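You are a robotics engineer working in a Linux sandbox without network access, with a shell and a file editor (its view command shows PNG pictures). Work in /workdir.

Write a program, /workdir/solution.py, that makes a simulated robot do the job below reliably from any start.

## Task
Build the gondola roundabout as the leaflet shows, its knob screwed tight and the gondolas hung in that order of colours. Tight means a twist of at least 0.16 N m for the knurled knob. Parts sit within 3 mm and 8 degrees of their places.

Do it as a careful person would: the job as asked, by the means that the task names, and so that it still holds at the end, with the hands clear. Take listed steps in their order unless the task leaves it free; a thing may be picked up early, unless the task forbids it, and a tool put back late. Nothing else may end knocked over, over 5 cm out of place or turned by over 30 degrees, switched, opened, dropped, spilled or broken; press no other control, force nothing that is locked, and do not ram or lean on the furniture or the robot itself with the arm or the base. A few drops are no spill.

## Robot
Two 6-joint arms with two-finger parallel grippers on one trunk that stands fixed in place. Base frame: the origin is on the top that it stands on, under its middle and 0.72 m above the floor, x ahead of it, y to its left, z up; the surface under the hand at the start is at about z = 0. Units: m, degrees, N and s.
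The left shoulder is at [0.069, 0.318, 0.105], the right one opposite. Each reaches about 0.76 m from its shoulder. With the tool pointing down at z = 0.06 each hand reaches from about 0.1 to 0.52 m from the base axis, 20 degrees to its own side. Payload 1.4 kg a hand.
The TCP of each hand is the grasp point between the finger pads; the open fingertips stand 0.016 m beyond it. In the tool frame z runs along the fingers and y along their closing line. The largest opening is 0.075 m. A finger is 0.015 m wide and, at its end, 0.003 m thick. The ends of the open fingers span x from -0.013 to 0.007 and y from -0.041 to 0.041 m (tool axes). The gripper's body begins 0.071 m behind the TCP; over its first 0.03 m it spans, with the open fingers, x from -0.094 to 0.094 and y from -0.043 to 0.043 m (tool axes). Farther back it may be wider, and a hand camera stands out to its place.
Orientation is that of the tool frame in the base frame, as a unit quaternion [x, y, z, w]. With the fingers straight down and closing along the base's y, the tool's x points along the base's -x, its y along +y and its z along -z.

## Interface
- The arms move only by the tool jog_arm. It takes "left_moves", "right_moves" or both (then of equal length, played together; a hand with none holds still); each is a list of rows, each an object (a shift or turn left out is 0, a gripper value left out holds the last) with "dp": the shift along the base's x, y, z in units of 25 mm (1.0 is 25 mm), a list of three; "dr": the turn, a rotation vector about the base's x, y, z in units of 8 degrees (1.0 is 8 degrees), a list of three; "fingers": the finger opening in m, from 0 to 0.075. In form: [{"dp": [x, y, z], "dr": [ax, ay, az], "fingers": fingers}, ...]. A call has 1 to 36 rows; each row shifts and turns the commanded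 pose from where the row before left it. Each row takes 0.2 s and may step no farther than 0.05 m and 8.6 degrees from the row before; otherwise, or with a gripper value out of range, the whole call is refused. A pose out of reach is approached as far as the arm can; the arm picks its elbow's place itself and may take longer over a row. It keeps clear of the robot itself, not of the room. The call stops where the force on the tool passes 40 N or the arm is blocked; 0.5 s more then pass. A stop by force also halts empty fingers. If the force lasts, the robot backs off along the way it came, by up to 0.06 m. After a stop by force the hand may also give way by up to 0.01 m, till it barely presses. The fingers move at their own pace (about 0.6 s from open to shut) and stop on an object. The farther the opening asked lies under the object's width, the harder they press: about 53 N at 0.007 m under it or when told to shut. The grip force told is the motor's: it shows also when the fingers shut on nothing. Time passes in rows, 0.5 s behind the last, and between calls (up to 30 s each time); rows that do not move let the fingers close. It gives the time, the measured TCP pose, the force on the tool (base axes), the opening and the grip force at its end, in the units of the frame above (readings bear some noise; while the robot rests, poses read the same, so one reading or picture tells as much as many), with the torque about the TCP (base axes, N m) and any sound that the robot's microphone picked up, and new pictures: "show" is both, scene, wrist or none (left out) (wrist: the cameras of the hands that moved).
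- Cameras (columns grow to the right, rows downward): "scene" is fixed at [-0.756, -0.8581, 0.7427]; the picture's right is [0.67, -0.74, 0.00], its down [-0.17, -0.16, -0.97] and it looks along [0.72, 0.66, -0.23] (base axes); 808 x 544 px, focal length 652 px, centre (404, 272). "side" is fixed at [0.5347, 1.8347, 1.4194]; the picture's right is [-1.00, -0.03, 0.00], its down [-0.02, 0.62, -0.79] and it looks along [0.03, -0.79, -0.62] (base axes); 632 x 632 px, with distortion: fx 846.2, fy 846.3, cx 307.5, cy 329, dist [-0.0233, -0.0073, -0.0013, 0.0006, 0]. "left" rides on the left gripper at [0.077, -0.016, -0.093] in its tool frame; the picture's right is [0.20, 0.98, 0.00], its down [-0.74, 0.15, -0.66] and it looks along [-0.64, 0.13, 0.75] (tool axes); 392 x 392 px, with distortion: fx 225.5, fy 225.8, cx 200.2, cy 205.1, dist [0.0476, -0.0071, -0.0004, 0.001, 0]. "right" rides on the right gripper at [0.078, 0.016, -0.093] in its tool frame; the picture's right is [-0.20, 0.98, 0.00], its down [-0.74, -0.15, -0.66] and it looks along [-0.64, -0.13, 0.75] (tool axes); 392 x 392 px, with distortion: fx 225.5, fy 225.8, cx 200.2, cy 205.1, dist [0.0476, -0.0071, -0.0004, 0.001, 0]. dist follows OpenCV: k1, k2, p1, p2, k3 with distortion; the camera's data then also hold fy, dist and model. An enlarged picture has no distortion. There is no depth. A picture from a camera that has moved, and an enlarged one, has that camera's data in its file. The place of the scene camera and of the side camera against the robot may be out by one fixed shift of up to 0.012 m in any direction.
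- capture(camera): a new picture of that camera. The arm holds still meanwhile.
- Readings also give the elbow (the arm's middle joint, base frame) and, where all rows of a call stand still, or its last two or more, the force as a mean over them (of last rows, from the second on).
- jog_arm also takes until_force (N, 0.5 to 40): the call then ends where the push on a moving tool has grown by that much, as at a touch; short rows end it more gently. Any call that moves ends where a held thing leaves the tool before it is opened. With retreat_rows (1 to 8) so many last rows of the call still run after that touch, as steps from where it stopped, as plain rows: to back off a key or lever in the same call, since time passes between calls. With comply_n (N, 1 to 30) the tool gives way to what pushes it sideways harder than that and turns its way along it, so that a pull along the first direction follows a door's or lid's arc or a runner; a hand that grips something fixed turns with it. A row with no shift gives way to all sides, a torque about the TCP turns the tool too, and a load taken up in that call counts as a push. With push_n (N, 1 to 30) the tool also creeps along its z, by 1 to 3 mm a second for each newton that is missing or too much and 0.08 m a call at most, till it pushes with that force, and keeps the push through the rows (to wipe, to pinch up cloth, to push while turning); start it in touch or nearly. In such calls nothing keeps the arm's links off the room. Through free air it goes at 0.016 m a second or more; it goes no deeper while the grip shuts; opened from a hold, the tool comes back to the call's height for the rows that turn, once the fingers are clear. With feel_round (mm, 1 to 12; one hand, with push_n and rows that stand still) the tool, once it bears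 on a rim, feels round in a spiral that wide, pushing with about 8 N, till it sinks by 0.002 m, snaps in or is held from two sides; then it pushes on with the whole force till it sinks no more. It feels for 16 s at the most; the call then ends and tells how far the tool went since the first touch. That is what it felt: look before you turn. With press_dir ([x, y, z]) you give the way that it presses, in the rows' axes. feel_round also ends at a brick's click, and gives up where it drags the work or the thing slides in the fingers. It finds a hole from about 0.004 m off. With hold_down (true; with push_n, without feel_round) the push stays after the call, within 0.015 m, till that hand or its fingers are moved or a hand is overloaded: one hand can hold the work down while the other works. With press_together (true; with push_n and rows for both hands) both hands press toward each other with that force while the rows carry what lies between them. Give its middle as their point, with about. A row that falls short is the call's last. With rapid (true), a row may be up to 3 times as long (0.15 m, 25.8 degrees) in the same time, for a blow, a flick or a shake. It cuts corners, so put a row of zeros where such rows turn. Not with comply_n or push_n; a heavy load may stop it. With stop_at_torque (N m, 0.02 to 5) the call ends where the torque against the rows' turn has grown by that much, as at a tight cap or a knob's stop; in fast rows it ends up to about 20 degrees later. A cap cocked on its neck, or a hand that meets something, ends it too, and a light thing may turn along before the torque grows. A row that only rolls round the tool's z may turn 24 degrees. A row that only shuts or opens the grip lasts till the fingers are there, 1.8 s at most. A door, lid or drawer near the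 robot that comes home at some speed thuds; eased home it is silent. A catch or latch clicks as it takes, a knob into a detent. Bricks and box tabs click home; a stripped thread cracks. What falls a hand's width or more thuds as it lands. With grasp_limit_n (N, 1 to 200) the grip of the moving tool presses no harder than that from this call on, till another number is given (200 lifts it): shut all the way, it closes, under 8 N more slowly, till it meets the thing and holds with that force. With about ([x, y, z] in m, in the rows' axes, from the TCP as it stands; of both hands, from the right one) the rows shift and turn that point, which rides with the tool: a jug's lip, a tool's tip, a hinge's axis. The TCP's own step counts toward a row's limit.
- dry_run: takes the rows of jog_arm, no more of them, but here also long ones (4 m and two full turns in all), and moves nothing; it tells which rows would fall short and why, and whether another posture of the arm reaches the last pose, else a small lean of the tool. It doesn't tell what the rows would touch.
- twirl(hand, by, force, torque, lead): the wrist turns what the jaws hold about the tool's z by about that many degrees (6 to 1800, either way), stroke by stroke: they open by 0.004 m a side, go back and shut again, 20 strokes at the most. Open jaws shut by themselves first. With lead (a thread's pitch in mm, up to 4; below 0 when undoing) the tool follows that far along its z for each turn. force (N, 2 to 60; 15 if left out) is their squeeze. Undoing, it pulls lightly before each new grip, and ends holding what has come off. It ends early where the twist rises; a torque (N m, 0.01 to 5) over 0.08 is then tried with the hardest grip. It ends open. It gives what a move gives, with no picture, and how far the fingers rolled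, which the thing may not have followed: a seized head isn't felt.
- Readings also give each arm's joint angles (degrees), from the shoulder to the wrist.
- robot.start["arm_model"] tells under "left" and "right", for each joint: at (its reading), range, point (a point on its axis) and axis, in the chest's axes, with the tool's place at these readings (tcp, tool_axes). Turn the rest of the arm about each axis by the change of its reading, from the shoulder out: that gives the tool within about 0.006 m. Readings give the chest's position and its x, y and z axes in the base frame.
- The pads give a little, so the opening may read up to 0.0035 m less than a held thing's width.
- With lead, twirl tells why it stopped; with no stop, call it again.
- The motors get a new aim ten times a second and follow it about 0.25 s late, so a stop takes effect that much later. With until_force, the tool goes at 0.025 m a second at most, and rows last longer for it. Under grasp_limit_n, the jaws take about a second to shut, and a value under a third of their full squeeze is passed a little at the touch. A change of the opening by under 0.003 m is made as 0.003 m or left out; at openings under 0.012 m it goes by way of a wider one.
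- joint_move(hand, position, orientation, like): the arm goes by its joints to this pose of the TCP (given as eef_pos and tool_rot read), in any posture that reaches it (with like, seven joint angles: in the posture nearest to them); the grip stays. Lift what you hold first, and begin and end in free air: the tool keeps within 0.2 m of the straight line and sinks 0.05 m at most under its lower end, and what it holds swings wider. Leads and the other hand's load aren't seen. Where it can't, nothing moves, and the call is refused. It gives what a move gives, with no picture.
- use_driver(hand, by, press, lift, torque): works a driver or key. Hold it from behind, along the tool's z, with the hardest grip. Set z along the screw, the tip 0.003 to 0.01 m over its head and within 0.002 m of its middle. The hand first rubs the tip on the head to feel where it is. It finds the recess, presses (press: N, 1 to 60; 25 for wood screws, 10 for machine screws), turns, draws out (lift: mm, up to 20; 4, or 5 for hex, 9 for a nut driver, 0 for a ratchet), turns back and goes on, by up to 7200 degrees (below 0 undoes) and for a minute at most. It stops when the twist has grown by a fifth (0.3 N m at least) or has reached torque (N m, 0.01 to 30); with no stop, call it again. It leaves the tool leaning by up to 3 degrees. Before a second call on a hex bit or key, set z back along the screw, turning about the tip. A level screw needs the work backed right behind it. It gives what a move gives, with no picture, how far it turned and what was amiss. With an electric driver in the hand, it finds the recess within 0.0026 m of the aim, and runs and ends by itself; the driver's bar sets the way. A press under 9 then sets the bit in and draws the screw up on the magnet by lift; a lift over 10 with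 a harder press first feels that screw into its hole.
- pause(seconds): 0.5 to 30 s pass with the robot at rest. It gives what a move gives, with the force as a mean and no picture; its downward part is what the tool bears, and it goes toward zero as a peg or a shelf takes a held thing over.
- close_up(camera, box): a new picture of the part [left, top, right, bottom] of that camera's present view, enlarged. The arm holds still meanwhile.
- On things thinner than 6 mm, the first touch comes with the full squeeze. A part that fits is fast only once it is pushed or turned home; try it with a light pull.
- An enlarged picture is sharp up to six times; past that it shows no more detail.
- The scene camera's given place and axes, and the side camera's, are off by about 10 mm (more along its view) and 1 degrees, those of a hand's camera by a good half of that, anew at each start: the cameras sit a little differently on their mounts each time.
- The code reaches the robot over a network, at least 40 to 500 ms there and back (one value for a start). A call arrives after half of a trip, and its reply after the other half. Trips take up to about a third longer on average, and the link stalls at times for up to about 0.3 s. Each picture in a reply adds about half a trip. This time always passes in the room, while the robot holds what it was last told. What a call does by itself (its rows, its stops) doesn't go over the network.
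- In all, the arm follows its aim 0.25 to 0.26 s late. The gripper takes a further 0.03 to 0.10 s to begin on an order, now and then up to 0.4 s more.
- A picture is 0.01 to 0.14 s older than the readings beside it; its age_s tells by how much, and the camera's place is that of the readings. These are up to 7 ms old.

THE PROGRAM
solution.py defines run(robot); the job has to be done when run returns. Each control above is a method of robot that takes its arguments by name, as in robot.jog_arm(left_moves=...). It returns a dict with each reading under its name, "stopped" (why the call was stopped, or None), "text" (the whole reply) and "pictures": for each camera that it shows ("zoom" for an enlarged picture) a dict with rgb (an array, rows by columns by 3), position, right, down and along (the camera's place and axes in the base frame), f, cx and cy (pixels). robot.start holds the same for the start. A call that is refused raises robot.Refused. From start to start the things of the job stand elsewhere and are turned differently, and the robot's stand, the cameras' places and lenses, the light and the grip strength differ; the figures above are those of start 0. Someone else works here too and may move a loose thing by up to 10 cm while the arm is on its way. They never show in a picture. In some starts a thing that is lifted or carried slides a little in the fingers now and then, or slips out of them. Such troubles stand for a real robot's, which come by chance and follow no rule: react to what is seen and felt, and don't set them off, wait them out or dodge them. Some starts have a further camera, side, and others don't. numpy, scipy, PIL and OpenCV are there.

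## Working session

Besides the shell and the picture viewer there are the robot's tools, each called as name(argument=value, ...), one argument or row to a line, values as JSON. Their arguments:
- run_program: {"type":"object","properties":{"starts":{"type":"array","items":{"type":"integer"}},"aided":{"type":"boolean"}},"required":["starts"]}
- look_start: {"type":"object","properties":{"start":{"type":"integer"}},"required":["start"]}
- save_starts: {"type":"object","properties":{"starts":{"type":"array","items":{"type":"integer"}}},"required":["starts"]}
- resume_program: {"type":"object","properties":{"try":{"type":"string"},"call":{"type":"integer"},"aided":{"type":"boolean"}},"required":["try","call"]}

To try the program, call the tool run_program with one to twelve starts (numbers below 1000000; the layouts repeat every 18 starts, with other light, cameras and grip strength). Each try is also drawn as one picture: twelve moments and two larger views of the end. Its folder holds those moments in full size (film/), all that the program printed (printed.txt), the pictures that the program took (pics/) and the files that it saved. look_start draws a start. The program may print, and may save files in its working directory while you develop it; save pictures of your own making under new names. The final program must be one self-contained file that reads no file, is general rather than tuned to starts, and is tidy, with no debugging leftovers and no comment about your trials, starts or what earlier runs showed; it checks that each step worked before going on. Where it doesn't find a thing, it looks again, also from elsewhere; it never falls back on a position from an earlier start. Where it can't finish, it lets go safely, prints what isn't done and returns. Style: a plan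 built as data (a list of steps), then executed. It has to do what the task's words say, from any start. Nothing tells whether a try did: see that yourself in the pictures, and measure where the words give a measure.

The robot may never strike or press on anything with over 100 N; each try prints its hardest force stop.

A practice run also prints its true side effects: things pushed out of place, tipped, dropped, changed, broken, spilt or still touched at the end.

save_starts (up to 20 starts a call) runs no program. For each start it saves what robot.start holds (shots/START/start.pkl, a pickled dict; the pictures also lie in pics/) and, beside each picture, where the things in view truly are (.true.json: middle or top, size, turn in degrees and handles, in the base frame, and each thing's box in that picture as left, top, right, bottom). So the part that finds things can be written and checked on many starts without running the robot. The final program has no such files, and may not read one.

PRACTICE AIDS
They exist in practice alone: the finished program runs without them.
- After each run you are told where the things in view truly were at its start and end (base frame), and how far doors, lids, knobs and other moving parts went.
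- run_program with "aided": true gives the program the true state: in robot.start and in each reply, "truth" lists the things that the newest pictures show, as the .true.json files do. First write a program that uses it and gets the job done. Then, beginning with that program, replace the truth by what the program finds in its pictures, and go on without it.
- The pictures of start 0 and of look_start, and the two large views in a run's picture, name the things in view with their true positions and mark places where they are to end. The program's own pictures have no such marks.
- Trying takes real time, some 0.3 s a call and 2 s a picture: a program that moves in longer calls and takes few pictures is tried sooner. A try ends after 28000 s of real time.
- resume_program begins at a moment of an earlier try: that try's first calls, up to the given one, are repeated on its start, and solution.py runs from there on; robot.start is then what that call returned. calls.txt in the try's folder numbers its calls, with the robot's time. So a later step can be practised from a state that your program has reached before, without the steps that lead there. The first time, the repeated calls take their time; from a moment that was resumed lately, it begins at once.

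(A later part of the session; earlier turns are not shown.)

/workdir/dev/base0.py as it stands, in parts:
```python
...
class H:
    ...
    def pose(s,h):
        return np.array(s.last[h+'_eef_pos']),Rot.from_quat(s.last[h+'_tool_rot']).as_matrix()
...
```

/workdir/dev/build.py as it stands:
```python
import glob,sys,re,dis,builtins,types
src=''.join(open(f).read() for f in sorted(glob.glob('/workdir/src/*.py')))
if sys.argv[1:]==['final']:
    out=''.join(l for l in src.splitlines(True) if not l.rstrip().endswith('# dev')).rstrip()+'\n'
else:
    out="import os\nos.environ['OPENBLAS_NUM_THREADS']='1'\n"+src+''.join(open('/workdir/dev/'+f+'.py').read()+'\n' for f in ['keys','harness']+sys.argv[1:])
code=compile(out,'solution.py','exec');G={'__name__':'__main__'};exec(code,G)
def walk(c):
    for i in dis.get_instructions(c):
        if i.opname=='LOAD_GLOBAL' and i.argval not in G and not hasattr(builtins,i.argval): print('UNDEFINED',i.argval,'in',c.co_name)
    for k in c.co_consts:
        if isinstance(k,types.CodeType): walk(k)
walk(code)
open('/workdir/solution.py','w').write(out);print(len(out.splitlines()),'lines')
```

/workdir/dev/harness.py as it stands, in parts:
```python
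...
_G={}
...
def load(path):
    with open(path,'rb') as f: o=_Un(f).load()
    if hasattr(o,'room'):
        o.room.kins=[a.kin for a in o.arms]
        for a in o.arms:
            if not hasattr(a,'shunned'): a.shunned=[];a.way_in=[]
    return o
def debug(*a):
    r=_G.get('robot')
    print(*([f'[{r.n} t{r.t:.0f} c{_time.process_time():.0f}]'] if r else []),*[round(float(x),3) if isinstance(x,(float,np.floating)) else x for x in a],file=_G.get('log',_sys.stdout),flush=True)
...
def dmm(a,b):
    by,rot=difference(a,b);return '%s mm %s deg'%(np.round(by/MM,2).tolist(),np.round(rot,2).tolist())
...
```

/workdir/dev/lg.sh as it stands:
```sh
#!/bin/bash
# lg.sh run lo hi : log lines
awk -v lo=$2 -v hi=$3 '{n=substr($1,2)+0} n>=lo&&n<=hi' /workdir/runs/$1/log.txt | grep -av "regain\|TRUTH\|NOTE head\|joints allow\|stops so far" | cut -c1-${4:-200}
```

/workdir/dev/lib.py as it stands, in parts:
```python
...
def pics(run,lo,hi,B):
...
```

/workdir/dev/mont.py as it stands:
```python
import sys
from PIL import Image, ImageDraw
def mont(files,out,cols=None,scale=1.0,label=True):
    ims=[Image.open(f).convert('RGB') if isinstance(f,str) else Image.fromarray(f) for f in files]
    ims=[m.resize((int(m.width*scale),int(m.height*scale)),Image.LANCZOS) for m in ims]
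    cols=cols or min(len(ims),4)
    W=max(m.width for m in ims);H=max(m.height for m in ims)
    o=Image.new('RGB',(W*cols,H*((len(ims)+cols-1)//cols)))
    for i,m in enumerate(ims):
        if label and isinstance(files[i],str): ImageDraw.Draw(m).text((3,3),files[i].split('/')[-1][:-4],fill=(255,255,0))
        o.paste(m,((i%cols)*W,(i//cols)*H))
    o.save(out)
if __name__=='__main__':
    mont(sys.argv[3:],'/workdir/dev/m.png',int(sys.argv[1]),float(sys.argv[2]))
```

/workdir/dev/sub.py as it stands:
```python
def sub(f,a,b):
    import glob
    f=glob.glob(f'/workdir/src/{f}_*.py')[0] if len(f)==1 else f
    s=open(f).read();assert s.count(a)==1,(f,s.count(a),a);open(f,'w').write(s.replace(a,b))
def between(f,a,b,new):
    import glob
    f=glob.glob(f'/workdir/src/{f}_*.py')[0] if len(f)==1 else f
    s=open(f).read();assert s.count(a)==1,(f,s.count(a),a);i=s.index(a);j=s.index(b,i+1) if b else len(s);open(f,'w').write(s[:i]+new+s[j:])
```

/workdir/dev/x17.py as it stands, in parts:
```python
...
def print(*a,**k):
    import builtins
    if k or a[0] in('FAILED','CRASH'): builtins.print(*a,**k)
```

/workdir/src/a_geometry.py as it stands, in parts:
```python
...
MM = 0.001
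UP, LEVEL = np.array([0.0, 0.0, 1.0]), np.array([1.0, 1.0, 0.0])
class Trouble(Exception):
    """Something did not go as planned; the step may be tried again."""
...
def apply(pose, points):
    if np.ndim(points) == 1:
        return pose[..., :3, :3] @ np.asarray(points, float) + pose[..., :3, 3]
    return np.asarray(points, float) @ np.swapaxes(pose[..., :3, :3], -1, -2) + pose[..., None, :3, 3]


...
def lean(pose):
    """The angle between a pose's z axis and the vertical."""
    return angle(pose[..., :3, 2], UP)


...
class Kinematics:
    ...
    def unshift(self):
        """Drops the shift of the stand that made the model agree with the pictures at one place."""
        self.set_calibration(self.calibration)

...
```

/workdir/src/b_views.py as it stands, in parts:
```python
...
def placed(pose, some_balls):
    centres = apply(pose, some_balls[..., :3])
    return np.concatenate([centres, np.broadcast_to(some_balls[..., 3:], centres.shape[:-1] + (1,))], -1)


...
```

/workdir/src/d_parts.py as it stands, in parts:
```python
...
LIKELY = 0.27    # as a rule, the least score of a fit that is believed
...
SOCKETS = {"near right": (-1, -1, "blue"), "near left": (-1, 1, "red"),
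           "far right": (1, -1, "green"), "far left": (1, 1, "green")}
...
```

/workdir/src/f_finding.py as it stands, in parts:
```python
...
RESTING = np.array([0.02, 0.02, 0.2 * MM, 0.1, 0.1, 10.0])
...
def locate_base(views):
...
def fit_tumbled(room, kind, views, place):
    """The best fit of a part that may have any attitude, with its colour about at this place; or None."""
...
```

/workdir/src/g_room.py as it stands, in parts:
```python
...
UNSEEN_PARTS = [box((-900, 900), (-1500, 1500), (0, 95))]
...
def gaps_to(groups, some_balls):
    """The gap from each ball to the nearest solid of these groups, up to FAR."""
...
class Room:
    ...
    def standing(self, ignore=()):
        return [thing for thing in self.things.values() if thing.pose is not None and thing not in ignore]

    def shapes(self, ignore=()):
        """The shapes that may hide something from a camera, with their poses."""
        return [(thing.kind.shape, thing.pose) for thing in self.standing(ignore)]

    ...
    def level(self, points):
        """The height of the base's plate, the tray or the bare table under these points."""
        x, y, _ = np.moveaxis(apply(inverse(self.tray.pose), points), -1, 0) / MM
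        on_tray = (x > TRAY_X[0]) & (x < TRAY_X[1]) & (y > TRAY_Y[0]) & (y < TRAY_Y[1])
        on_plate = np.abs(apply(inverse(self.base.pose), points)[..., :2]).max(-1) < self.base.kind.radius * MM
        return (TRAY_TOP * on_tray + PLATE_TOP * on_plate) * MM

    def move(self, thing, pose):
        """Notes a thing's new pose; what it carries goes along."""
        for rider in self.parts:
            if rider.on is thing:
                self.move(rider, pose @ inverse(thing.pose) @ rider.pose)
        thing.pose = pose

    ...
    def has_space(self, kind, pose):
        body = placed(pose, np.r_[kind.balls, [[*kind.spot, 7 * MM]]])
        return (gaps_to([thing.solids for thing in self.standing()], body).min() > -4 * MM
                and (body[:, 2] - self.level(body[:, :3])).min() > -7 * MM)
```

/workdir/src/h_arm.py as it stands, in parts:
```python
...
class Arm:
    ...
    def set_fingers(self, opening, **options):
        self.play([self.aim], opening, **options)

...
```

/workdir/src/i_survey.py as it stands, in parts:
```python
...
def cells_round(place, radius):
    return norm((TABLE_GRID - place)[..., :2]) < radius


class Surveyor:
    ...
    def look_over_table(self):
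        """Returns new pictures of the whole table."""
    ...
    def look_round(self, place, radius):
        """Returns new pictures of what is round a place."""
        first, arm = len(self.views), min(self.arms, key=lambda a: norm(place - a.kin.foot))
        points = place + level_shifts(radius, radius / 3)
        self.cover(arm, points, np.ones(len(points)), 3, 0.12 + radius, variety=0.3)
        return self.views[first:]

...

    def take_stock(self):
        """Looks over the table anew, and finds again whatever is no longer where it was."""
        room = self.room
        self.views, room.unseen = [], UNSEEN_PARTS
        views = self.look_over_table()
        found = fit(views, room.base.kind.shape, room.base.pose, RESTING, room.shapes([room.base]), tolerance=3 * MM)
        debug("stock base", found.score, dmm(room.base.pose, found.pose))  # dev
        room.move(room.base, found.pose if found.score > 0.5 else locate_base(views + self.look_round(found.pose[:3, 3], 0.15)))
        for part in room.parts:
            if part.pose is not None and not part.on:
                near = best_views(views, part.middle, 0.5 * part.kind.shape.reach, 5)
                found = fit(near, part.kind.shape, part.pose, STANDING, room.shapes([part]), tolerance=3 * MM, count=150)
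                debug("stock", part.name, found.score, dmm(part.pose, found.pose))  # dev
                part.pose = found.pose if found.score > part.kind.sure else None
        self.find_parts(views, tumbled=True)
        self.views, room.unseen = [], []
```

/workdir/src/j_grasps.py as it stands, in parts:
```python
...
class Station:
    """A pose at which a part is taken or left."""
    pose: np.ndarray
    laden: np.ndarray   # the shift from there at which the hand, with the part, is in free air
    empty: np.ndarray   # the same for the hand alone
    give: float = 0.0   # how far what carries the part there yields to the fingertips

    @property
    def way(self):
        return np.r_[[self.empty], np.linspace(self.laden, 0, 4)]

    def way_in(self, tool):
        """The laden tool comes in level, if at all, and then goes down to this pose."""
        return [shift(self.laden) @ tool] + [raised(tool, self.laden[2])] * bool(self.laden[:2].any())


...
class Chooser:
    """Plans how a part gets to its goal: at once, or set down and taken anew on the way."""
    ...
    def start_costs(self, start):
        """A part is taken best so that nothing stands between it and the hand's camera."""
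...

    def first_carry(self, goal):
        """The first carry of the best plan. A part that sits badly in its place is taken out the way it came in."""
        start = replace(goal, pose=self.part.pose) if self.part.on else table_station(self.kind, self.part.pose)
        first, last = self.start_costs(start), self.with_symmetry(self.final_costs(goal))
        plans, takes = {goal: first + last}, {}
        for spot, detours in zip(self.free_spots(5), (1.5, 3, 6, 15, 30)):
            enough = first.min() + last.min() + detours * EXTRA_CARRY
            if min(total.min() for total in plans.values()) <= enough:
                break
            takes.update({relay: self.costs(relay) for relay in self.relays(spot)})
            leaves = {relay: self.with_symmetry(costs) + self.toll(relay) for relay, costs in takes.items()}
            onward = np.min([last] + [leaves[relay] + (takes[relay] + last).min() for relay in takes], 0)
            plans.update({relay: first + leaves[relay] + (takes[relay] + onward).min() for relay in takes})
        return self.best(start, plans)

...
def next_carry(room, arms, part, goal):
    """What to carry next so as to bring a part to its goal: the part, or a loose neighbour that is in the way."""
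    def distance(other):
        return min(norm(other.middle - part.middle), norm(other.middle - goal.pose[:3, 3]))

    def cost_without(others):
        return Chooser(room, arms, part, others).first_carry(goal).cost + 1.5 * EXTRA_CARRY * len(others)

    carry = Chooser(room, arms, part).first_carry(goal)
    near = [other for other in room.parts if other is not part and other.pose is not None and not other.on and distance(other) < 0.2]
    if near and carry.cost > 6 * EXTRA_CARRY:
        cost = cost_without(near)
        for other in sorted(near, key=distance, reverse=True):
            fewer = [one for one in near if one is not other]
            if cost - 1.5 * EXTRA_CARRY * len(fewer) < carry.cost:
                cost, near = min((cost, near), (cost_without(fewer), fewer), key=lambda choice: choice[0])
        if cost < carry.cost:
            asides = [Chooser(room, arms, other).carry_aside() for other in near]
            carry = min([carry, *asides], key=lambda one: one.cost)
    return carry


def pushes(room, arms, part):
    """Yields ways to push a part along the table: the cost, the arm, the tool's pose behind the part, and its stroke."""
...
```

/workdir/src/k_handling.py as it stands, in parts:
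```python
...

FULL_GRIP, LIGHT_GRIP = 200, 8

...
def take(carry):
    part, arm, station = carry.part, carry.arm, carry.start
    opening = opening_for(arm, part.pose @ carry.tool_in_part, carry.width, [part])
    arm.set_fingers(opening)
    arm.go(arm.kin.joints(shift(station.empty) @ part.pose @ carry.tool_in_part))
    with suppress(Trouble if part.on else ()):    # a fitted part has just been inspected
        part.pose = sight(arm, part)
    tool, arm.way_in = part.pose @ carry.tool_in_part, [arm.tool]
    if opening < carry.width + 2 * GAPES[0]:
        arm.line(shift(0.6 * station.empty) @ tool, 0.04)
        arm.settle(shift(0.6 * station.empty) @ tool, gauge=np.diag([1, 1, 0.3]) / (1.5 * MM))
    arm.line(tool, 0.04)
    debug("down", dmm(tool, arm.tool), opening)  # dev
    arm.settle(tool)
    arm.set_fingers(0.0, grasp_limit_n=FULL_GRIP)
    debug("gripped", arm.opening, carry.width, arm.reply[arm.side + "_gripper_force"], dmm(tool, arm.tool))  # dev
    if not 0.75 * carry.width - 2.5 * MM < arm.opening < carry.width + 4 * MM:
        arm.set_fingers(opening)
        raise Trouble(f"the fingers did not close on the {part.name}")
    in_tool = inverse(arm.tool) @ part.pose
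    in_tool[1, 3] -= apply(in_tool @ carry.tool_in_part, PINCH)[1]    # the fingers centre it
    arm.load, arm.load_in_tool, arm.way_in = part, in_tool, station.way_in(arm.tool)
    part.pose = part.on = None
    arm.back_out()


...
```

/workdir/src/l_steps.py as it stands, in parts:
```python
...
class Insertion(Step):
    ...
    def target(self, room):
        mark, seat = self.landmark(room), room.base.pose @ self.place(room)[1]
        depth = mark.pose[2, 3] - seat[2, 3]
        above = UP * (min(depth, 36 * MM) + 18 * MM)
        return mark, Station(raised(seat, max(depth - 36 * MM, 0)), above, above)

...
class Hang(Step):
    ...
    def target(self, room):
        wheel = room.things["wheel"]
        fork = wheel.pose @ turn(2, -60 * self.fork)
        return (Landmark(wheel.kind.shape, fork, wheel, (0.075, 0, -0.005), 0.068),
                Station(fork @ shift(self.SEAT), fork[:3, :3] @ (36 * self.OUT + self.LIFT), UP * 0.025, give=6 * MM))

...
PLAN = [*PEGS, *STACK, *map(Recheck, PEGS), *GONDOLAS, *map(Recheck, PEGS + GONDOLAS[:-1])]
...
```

View /workdir/dev/m.png

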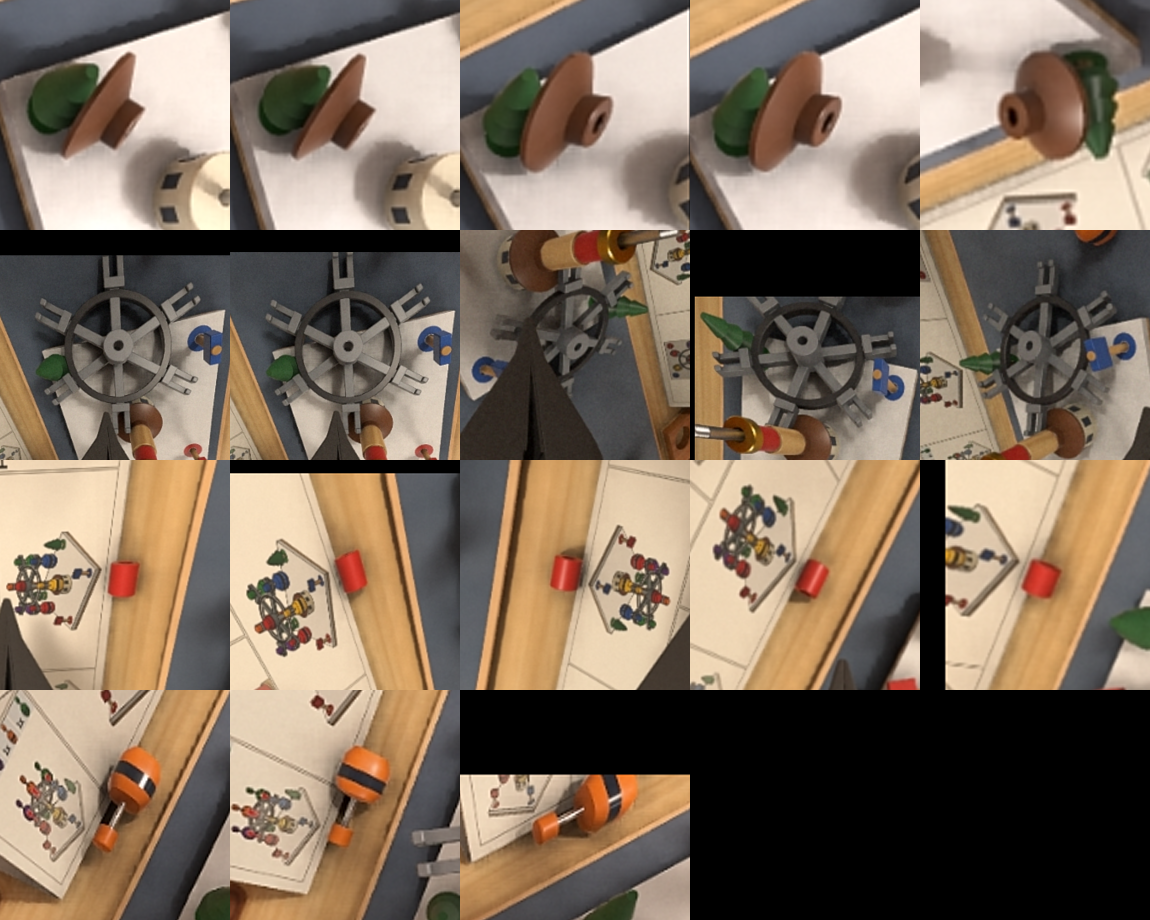

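```bash
cd /workdir/dev && python - <<'E'
from sub import *
between('i','''    def take_stock(self):''','''        for part in room.parts:
            if part.pose is not None and not part.on:''','''    def follow_base(self, views):
        """Notes where the base is now. If it is not plainly where it was, it is also looked for afresh."""
        base = self.room.base
        refit = partial(fit, views, base.kind.shape, spread=RESTING, others=self.room.shapes([base]), tolerance=3 * MM)
        found = refit(base.pose)
        if found.score < 0.5:
            with suppress(Trouble):
                anew = refit(locate_base(views + self.look_round(base.pose[:3, 3], 0.15)))
                found = anew if anew.score > 1.2 * found.score else found
        debug("stock base", found.score, dmm(base.pose, found.pose))  # dev
        if found.score < LIKELY:
            raise Trouble("the base was not found")
        self.room.move(base, found.pose)

    def take_stock(self):
        """Looks over the table anew, and finds again whatever is no longer where it was."""
        room = self.room
        self.views, room.unseen = [], UNSEEN_PARTS
        views = self.look_over_table()
        self.follow_base(views)
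''')
sub('g','''        body = placed(pose, np.r_[kind.balls, [[*kind.spot, 7 * MM]]])
        return (gaps_to([thing.solids for thing in self.standing()], body).min() > -4 * MM
                and''','''        """Tells whether a part can be at this pose. What has play may have been pushed aside by it."""
        body = placed(pose, np.r_[kind.balls, [[*kind.spot, 7 * MM]]])
        gaps = [gaps_to([thing.solids], body) + thing.kind.play * MM * (body[:, 3] == 0) for thing in self.standing()]
        return (np.min(gaps) > -4 * MM
                and''')
sub('g','''(np.min(gaps) > -4 * MM
                and (body[:, 2] - self.level(body[:, :3])).min() > -7 * MM)''','''np.min(gaps) > -4 * MM and (body[:, 2] - self.level(body[:, :3])).min() > -7 * MM''')
E
cat > t75.py <<'E'
from lib import *
def state(run,n):
    f=sorted(glob.glob(f'/workdir/runs/{run}/k*_step.pkl'),key=lambda f:abs(int(f.split('/k')[-1][:4])-n))[0];B=load(f)
    for a in B.arms:a.kin.unshift()
    return B
if __name__=='__main__':
  for run,n,hi,p in (('044_start145',488,634,(.323,.256,.06)),('044_start146',782,850,(.371,.055,.054))):
    B=state(run,n);V=pics(run,n,hi,B);room=B.room;p=np.array(p)
    for part in room.parts:
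      if part.pose is None:
        for loc in (locate_part,locate_tumbled,lambda r,k,v,c:fit_tumbled(r,k,v,p)):
            t=time.time();f=loc(room,part.kind,V,cells_round(UP,np.inf))
            print(part.name,len(V),loc.__name__,round(time.time()-t),f and (round(f.score,2),apply(f.pose,part.kind.spot),round(lean(f.pose))),flush=True)
        if f:
            part.pose=f.pose;st=[s for s in PLAN if getattr(s,'name',0)==part.name][0];room.unseen=[]
            print(next_carry(room,B.arms,part,st.target(room)[1]).cost)
E
python t75.py | cut -c1-150
```

```text
roof 38 locate_part 4 (np.float64(0.17), array([0.633, 0.338, 0.006]), 0)
roof 38 locate_tumbled 10 (np.float64(0.68), array([0.325, 0.257, 0.055]), 64)
roof 38 <lambda> 3 (np.float64(0.69), array([0.325, 0.257, 0.055]), 64)
carry roof left grip 0 tilt -24 cost 11.378 3.622 (array([0.26 , 0.01 , 0.009]), array([0., 0., 1.]))
11.378295963633693
wheel 15 locate_part 10 (np.float64(0.21), array([0.376, 0.067, 0.035]), 0)
wheel 15 locate_tumbled 79 (np.float64(0.22), array([0.373, 0.067, 0.04 ]), 4)
wheel 15 <lambda> 16 (np.float64(0.54), array([0.369, 0.062, 0.048]), 22)
carry wheel left grip 0 tilt 36 cost 2.709 1.117 (array([0.357, 0.15 , 0.151]), array([0.005, 0.003, 1.   ]))
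2.709168156519933
```

```bash
cd /workdir/dev && python - <<'E'
from sub import *
sub('j','''    give: float = 0.0   # how far what carries the part there yields to the fingertips''','''    give: float = 0.0   # how far the fingertips may have to push things aside there, or be pushed aside by them''')
sub('j','''    def first_carry(self, goal):''','''    def first_carry(self, goal, give=0.0):''')
sub('j','''        first, last = self.start_costs(start), self.with''','''        start.give += give
        first, last = self.start_costs(start), self.with''')
sub('j','''            carry = min([carry, *asides], key=lambda one: one.cost)
''','''            carry = min([carry, *asides], key=lambda one: one.cost)
    for give in (4 * MM, 8 * MM, 12 * MM):    # a finger can wedge a part off what it has rolled against
        if np.isinf(carry.cost):
            carry = Chooser(room, arms, part).first_carry(goal, give)
''')
E
cat > t76.py <<'E'
from t75 import *
import lib
for run,n,name in (('044_start143',909,'short sleeve'),('044_start140',1796,'orange gondola'),('044_start147',2011,'red gondola')):
    B=state(run,n);room=B.room;part=room.things[name];room.unseen=[];st=[s for s in PLAN if getattr(s,'name',0)==name][0]
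    print('==',name,part.middle,lean(part.pose));t=time.time()
    c=next_carry(room,B.arms,part,st.target(room)[1]);print(c.cost,c.start.give,(part.pose@c.tool_in_part)[:3,1:].T,time.time()-t)
    print('pushes',sorted(round(p[0]) for p in pushes(room,B.arms,part))[:5])
E
python t76.py | cut -c1-130; ./lg.sh 044_start143 300 522 190 | grep -a "found\|exam\|stock red f"
```

```text
== short sleeve [0.493 0.281 0.007] 91.94921920966033
carry short sleeve left grip 0 tilt -150 cost inf inf (array([0.305, 0.347, 0.151]), array([ 0.002, -0.005,  1.   ]))
carry short sleeve left grip 0 tilt -150 cost inf inf (array([0.305, 0.347, 0.151]), array([ 0.002, -0.005,  1.   ]))
carry short sleeve left grip 0 tilt -150 cost inf inf (array([0.305, 0.347, 0.151]), array([ 0.002, -0.005,  1.   ]))
carry short sleeve left grip 0 tilt 78 cost 8.008 5.7 (array([0.305, 0.347, 0.151]), array([ 0.002, -0.005,  1.   ]))
8.007836198957452 0.008 [[ 0.966  0.006  0.259]
 [ 0.25   0.244 -0.937]
 [ 0.49   0.274  0.017]] 0.7238764762878418
pushes []
== orange gondola [0.537 0.213 0.012] 90.35288124091782
carry orange gondola left grip 0 tilt -150 cost inf inf (array([0.426, 0.229, 0.101]), array([-0.05 , -0.003,  0.999]))
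carry orange gondola left grip 2 tilt -90 cost 23.227 12.495 (array([ 0.317, -0.05 ,  0.026]), array([-1.,  0.,  0.]))
23.22694250128157 0.004 [[ 0.965 -0.036  0.259]
 [ 0.259 -0.016 -0.966]
 [ 0.535  0.242  0.021]] 3.661755084991455
pushes []
== red gondola [0.337 0.42  0.044] 0.433693188586612
carry red gondola left grip 0 tilt 36 cost 2.639 0.436 (array([0.205, 0.236, 0.1  ]), array([-0.004, -0.059,  0.998]))
2.6391956766203286 0.0 [[-0.485  0.875 -0.005]
 [ 0.513  0.279 -0.812]
 [ 0.332  0.417  0.087]] 1.2730157375335693
pushes [2, 2, 2, 2, 2]
[360 t746 c62] found red flag None
[426 t874 c79] examine [ 0.177 -0.026  0.061] None (0.21, np.float64(106.0), array([ 0.168, -0.014,  0.068]))
[426 t874 c81] found red flag (0.71, array([0.267, 0.361, 0.033]), np.float64(90.0))
[493 t1037 c124] stock red flag 0.027 [-1.26, 4.96, -0.09] mm [0.13, -0.0, -10.99] deg
[503 t1061 c130] examine [0.4   0.649 0.05 ] (0.38, np.float64(0.0), array([0.402, 0.65 , 0.048])) (0.31, np.float64(0.0), array([0.402, 0.649, 0.047]))
[503 t1061 c130] found fir 2 (0.38, array([0.401, 0.65 , 0.008]), np.float64(0.0))
[514 t1092 c140] examine [0.366 0.352 0.035] (0.35, np.float64(83.0), array([0.366, 0.351, 0.037])) (0.53, np.float64(91.0), array([0.366, 0.352, 0.036]))
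[514 t1092 c140] found red flag (0.53, array([0.315, 0.359, 0.037]), np.float64(91.0))
```

```bash
cd /workdir/dev && cat > t76.py <<'E'
from t75 import *
import lib,io
for run,n,name in (('044_start143',433,'red flag'),('044_start143',530,'red flag'),('044_start143',750,'red flag')):
    B=state(run,n);room=B.room;part=room.things[name];room.unseen=[];st=[s for s in PLAN if getattr(s,'name',0)==name][0]
    for a in B.arms:a.shunned=[]
    if n==750:
        for o in ('fir 1','fir 2','house','roof'): room.things[o].pose=None
    if part.pose is None: continue
    lib._G['log']=io.StringIO()
    print('==',name,part.middle,part.pose[:3,2],part.pose[:3,0]);t=time.time()
    for s in SOCKETS:
        c=next_carry(room,B.arms,part,replace(st,socket=s).target(room)[1]);print(s,c.cost,c.start.give,c.end.pose[:3,3])
    print(time.time()-t)
E
python t76.py | cut -c1-130; ./lg.sh 044_start147 2440 2482 170 | grep -av "measure" | tail -8;  ./lg.sh 044_start141 0 9999 150 | grep -a -B4 "TROUBLE the left arm was" | cut -c1-150
```

```text
== red flag [0.406 0.368 0.033] [ 0.975  0.221 -0.004] [-0.003 -0.008 -1.   ]
near right 67.1162014158511 0.0 [0.314 0.138 0.013]
near left 22.203293603158613 0.0 [ 0.318 -0.034  0.013]
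far right 52.82227285825139 0.0 [ 0.318 -0.034  0.013]
far left 25.132040099545243 0.0 [ 0.318 -0.034  0.013]
16.914096117019653
== red flag [0.402 0.299 0.036] [ 0.99  -0.142 -0.009] [-0.015 -0.04  -0.999]
near right 67.15387648362892 0.0 [0.314 0.138 0.013]
near left 22.368633614985633 0.0 [ 0.318 -0.034  0.013]
far right 52.85489464119183 0.0 [ 0.318 -0.034  0.013]
far left 25.16248137673126 0.0 [ 0.318 -0.034  0.013]
15.08396577835083
== red flag [0.375 0.323 0.035] [ 0.808  0.589 -0.004] [-0.024  0.027 -0.999]
near right 69.17165374716774 0.0 [0.314 0.138 0.013]
near left 24.29153647333871 0.0 [ 0.318 -0.034  0.013]
far right 54.87421109212381 0.0 [ 0.318 -0.034  0.013]
far left 27.18065997425211 0.0 [ 0.318 -0.034  0.013]
15.396991491317749
[2474 t4786 c257]   miss [ 2.295 -0.087  0.485] 0.644
[2476 t4786 c258]   miss [ 2.296 -0.087  0.457] 0.661
[2479 t4789 c258] entered [13.402 -0.042  0.221] [-0.36, 0.75, 0.26] [-0.01, 0.01, -0.02]
[2480 t4791 c258] NOTE left hand out of reach, approached as far as the arm can row 3 (row 3: the arm would meet the robot's body; short by 0.003 m and 0.0 degrees)
[2480 t4791 c258] hindered None row 3 (row 3: the arm would meet the robot's body; short by 0.003 m and 0.0 degrees) 0.056
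[2481 t4792 c258] RETRY the left arm was stopped: left hand out of reach, approached as far as the arm can
[2481 t4792 c258] TROUBLE the left arm was stopped: left hand out of reach, approached as far as the arm can
[2481 t4792 c258] ===== Hang(name='purple gondola', fork=3) 2
[769 t1761 c152] sight roof 0.891 0.905 0.978 0.897 [1.09, 1.03, 1.37] mm [0.32, -0.55, -0.0] deg
[770 t1764 c152] down [-0.58, -1.65, 1.67] mm [0.03, 0.38, -0.45] deg 0.035
[776 t1772 c152] NOTE stopped stopped in row 1 (left hand): the force on the tool passed its limit at 40 N (the readings are from after the stop); the
[776 t1772 c152] hindered stopped in row 1 (left hand): the force on the tool passed its limit at 40 N (the readings are from after the stop); the com
[777 t1773 c152] TROUBLE the left arm was stopped: stopped in row 1 (left hand): the force on the tool passed its limit at 40 N (the readings are from
```

```bash
cd /workdir/dev && python - <<'E'
from sub import *
sub('k','''    arm.set_fingers(0.0, grasp_limit_n=FULL_GRIP)
    debug("gripped"''','''    for force in (SLOW_GRIP, FULL_GRIP):
        arm.set_fingers(0.0, grasp_limit_n=force)
        debug("closing", arm.opening, arm.reply[arm.side + "_gripper_force"])  # dev
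    debug("gripped"''')
sub('k','FULL_GRIP, LIGHT_GRIP = 200, 8','FULL_GRIP, LIGHT_GRIP, SLOW_GRIP = 200, 8, 6')
E
cd .. && cp -r src bak/src_v7 && python dev/build.py
```

```text
2945 lines
```

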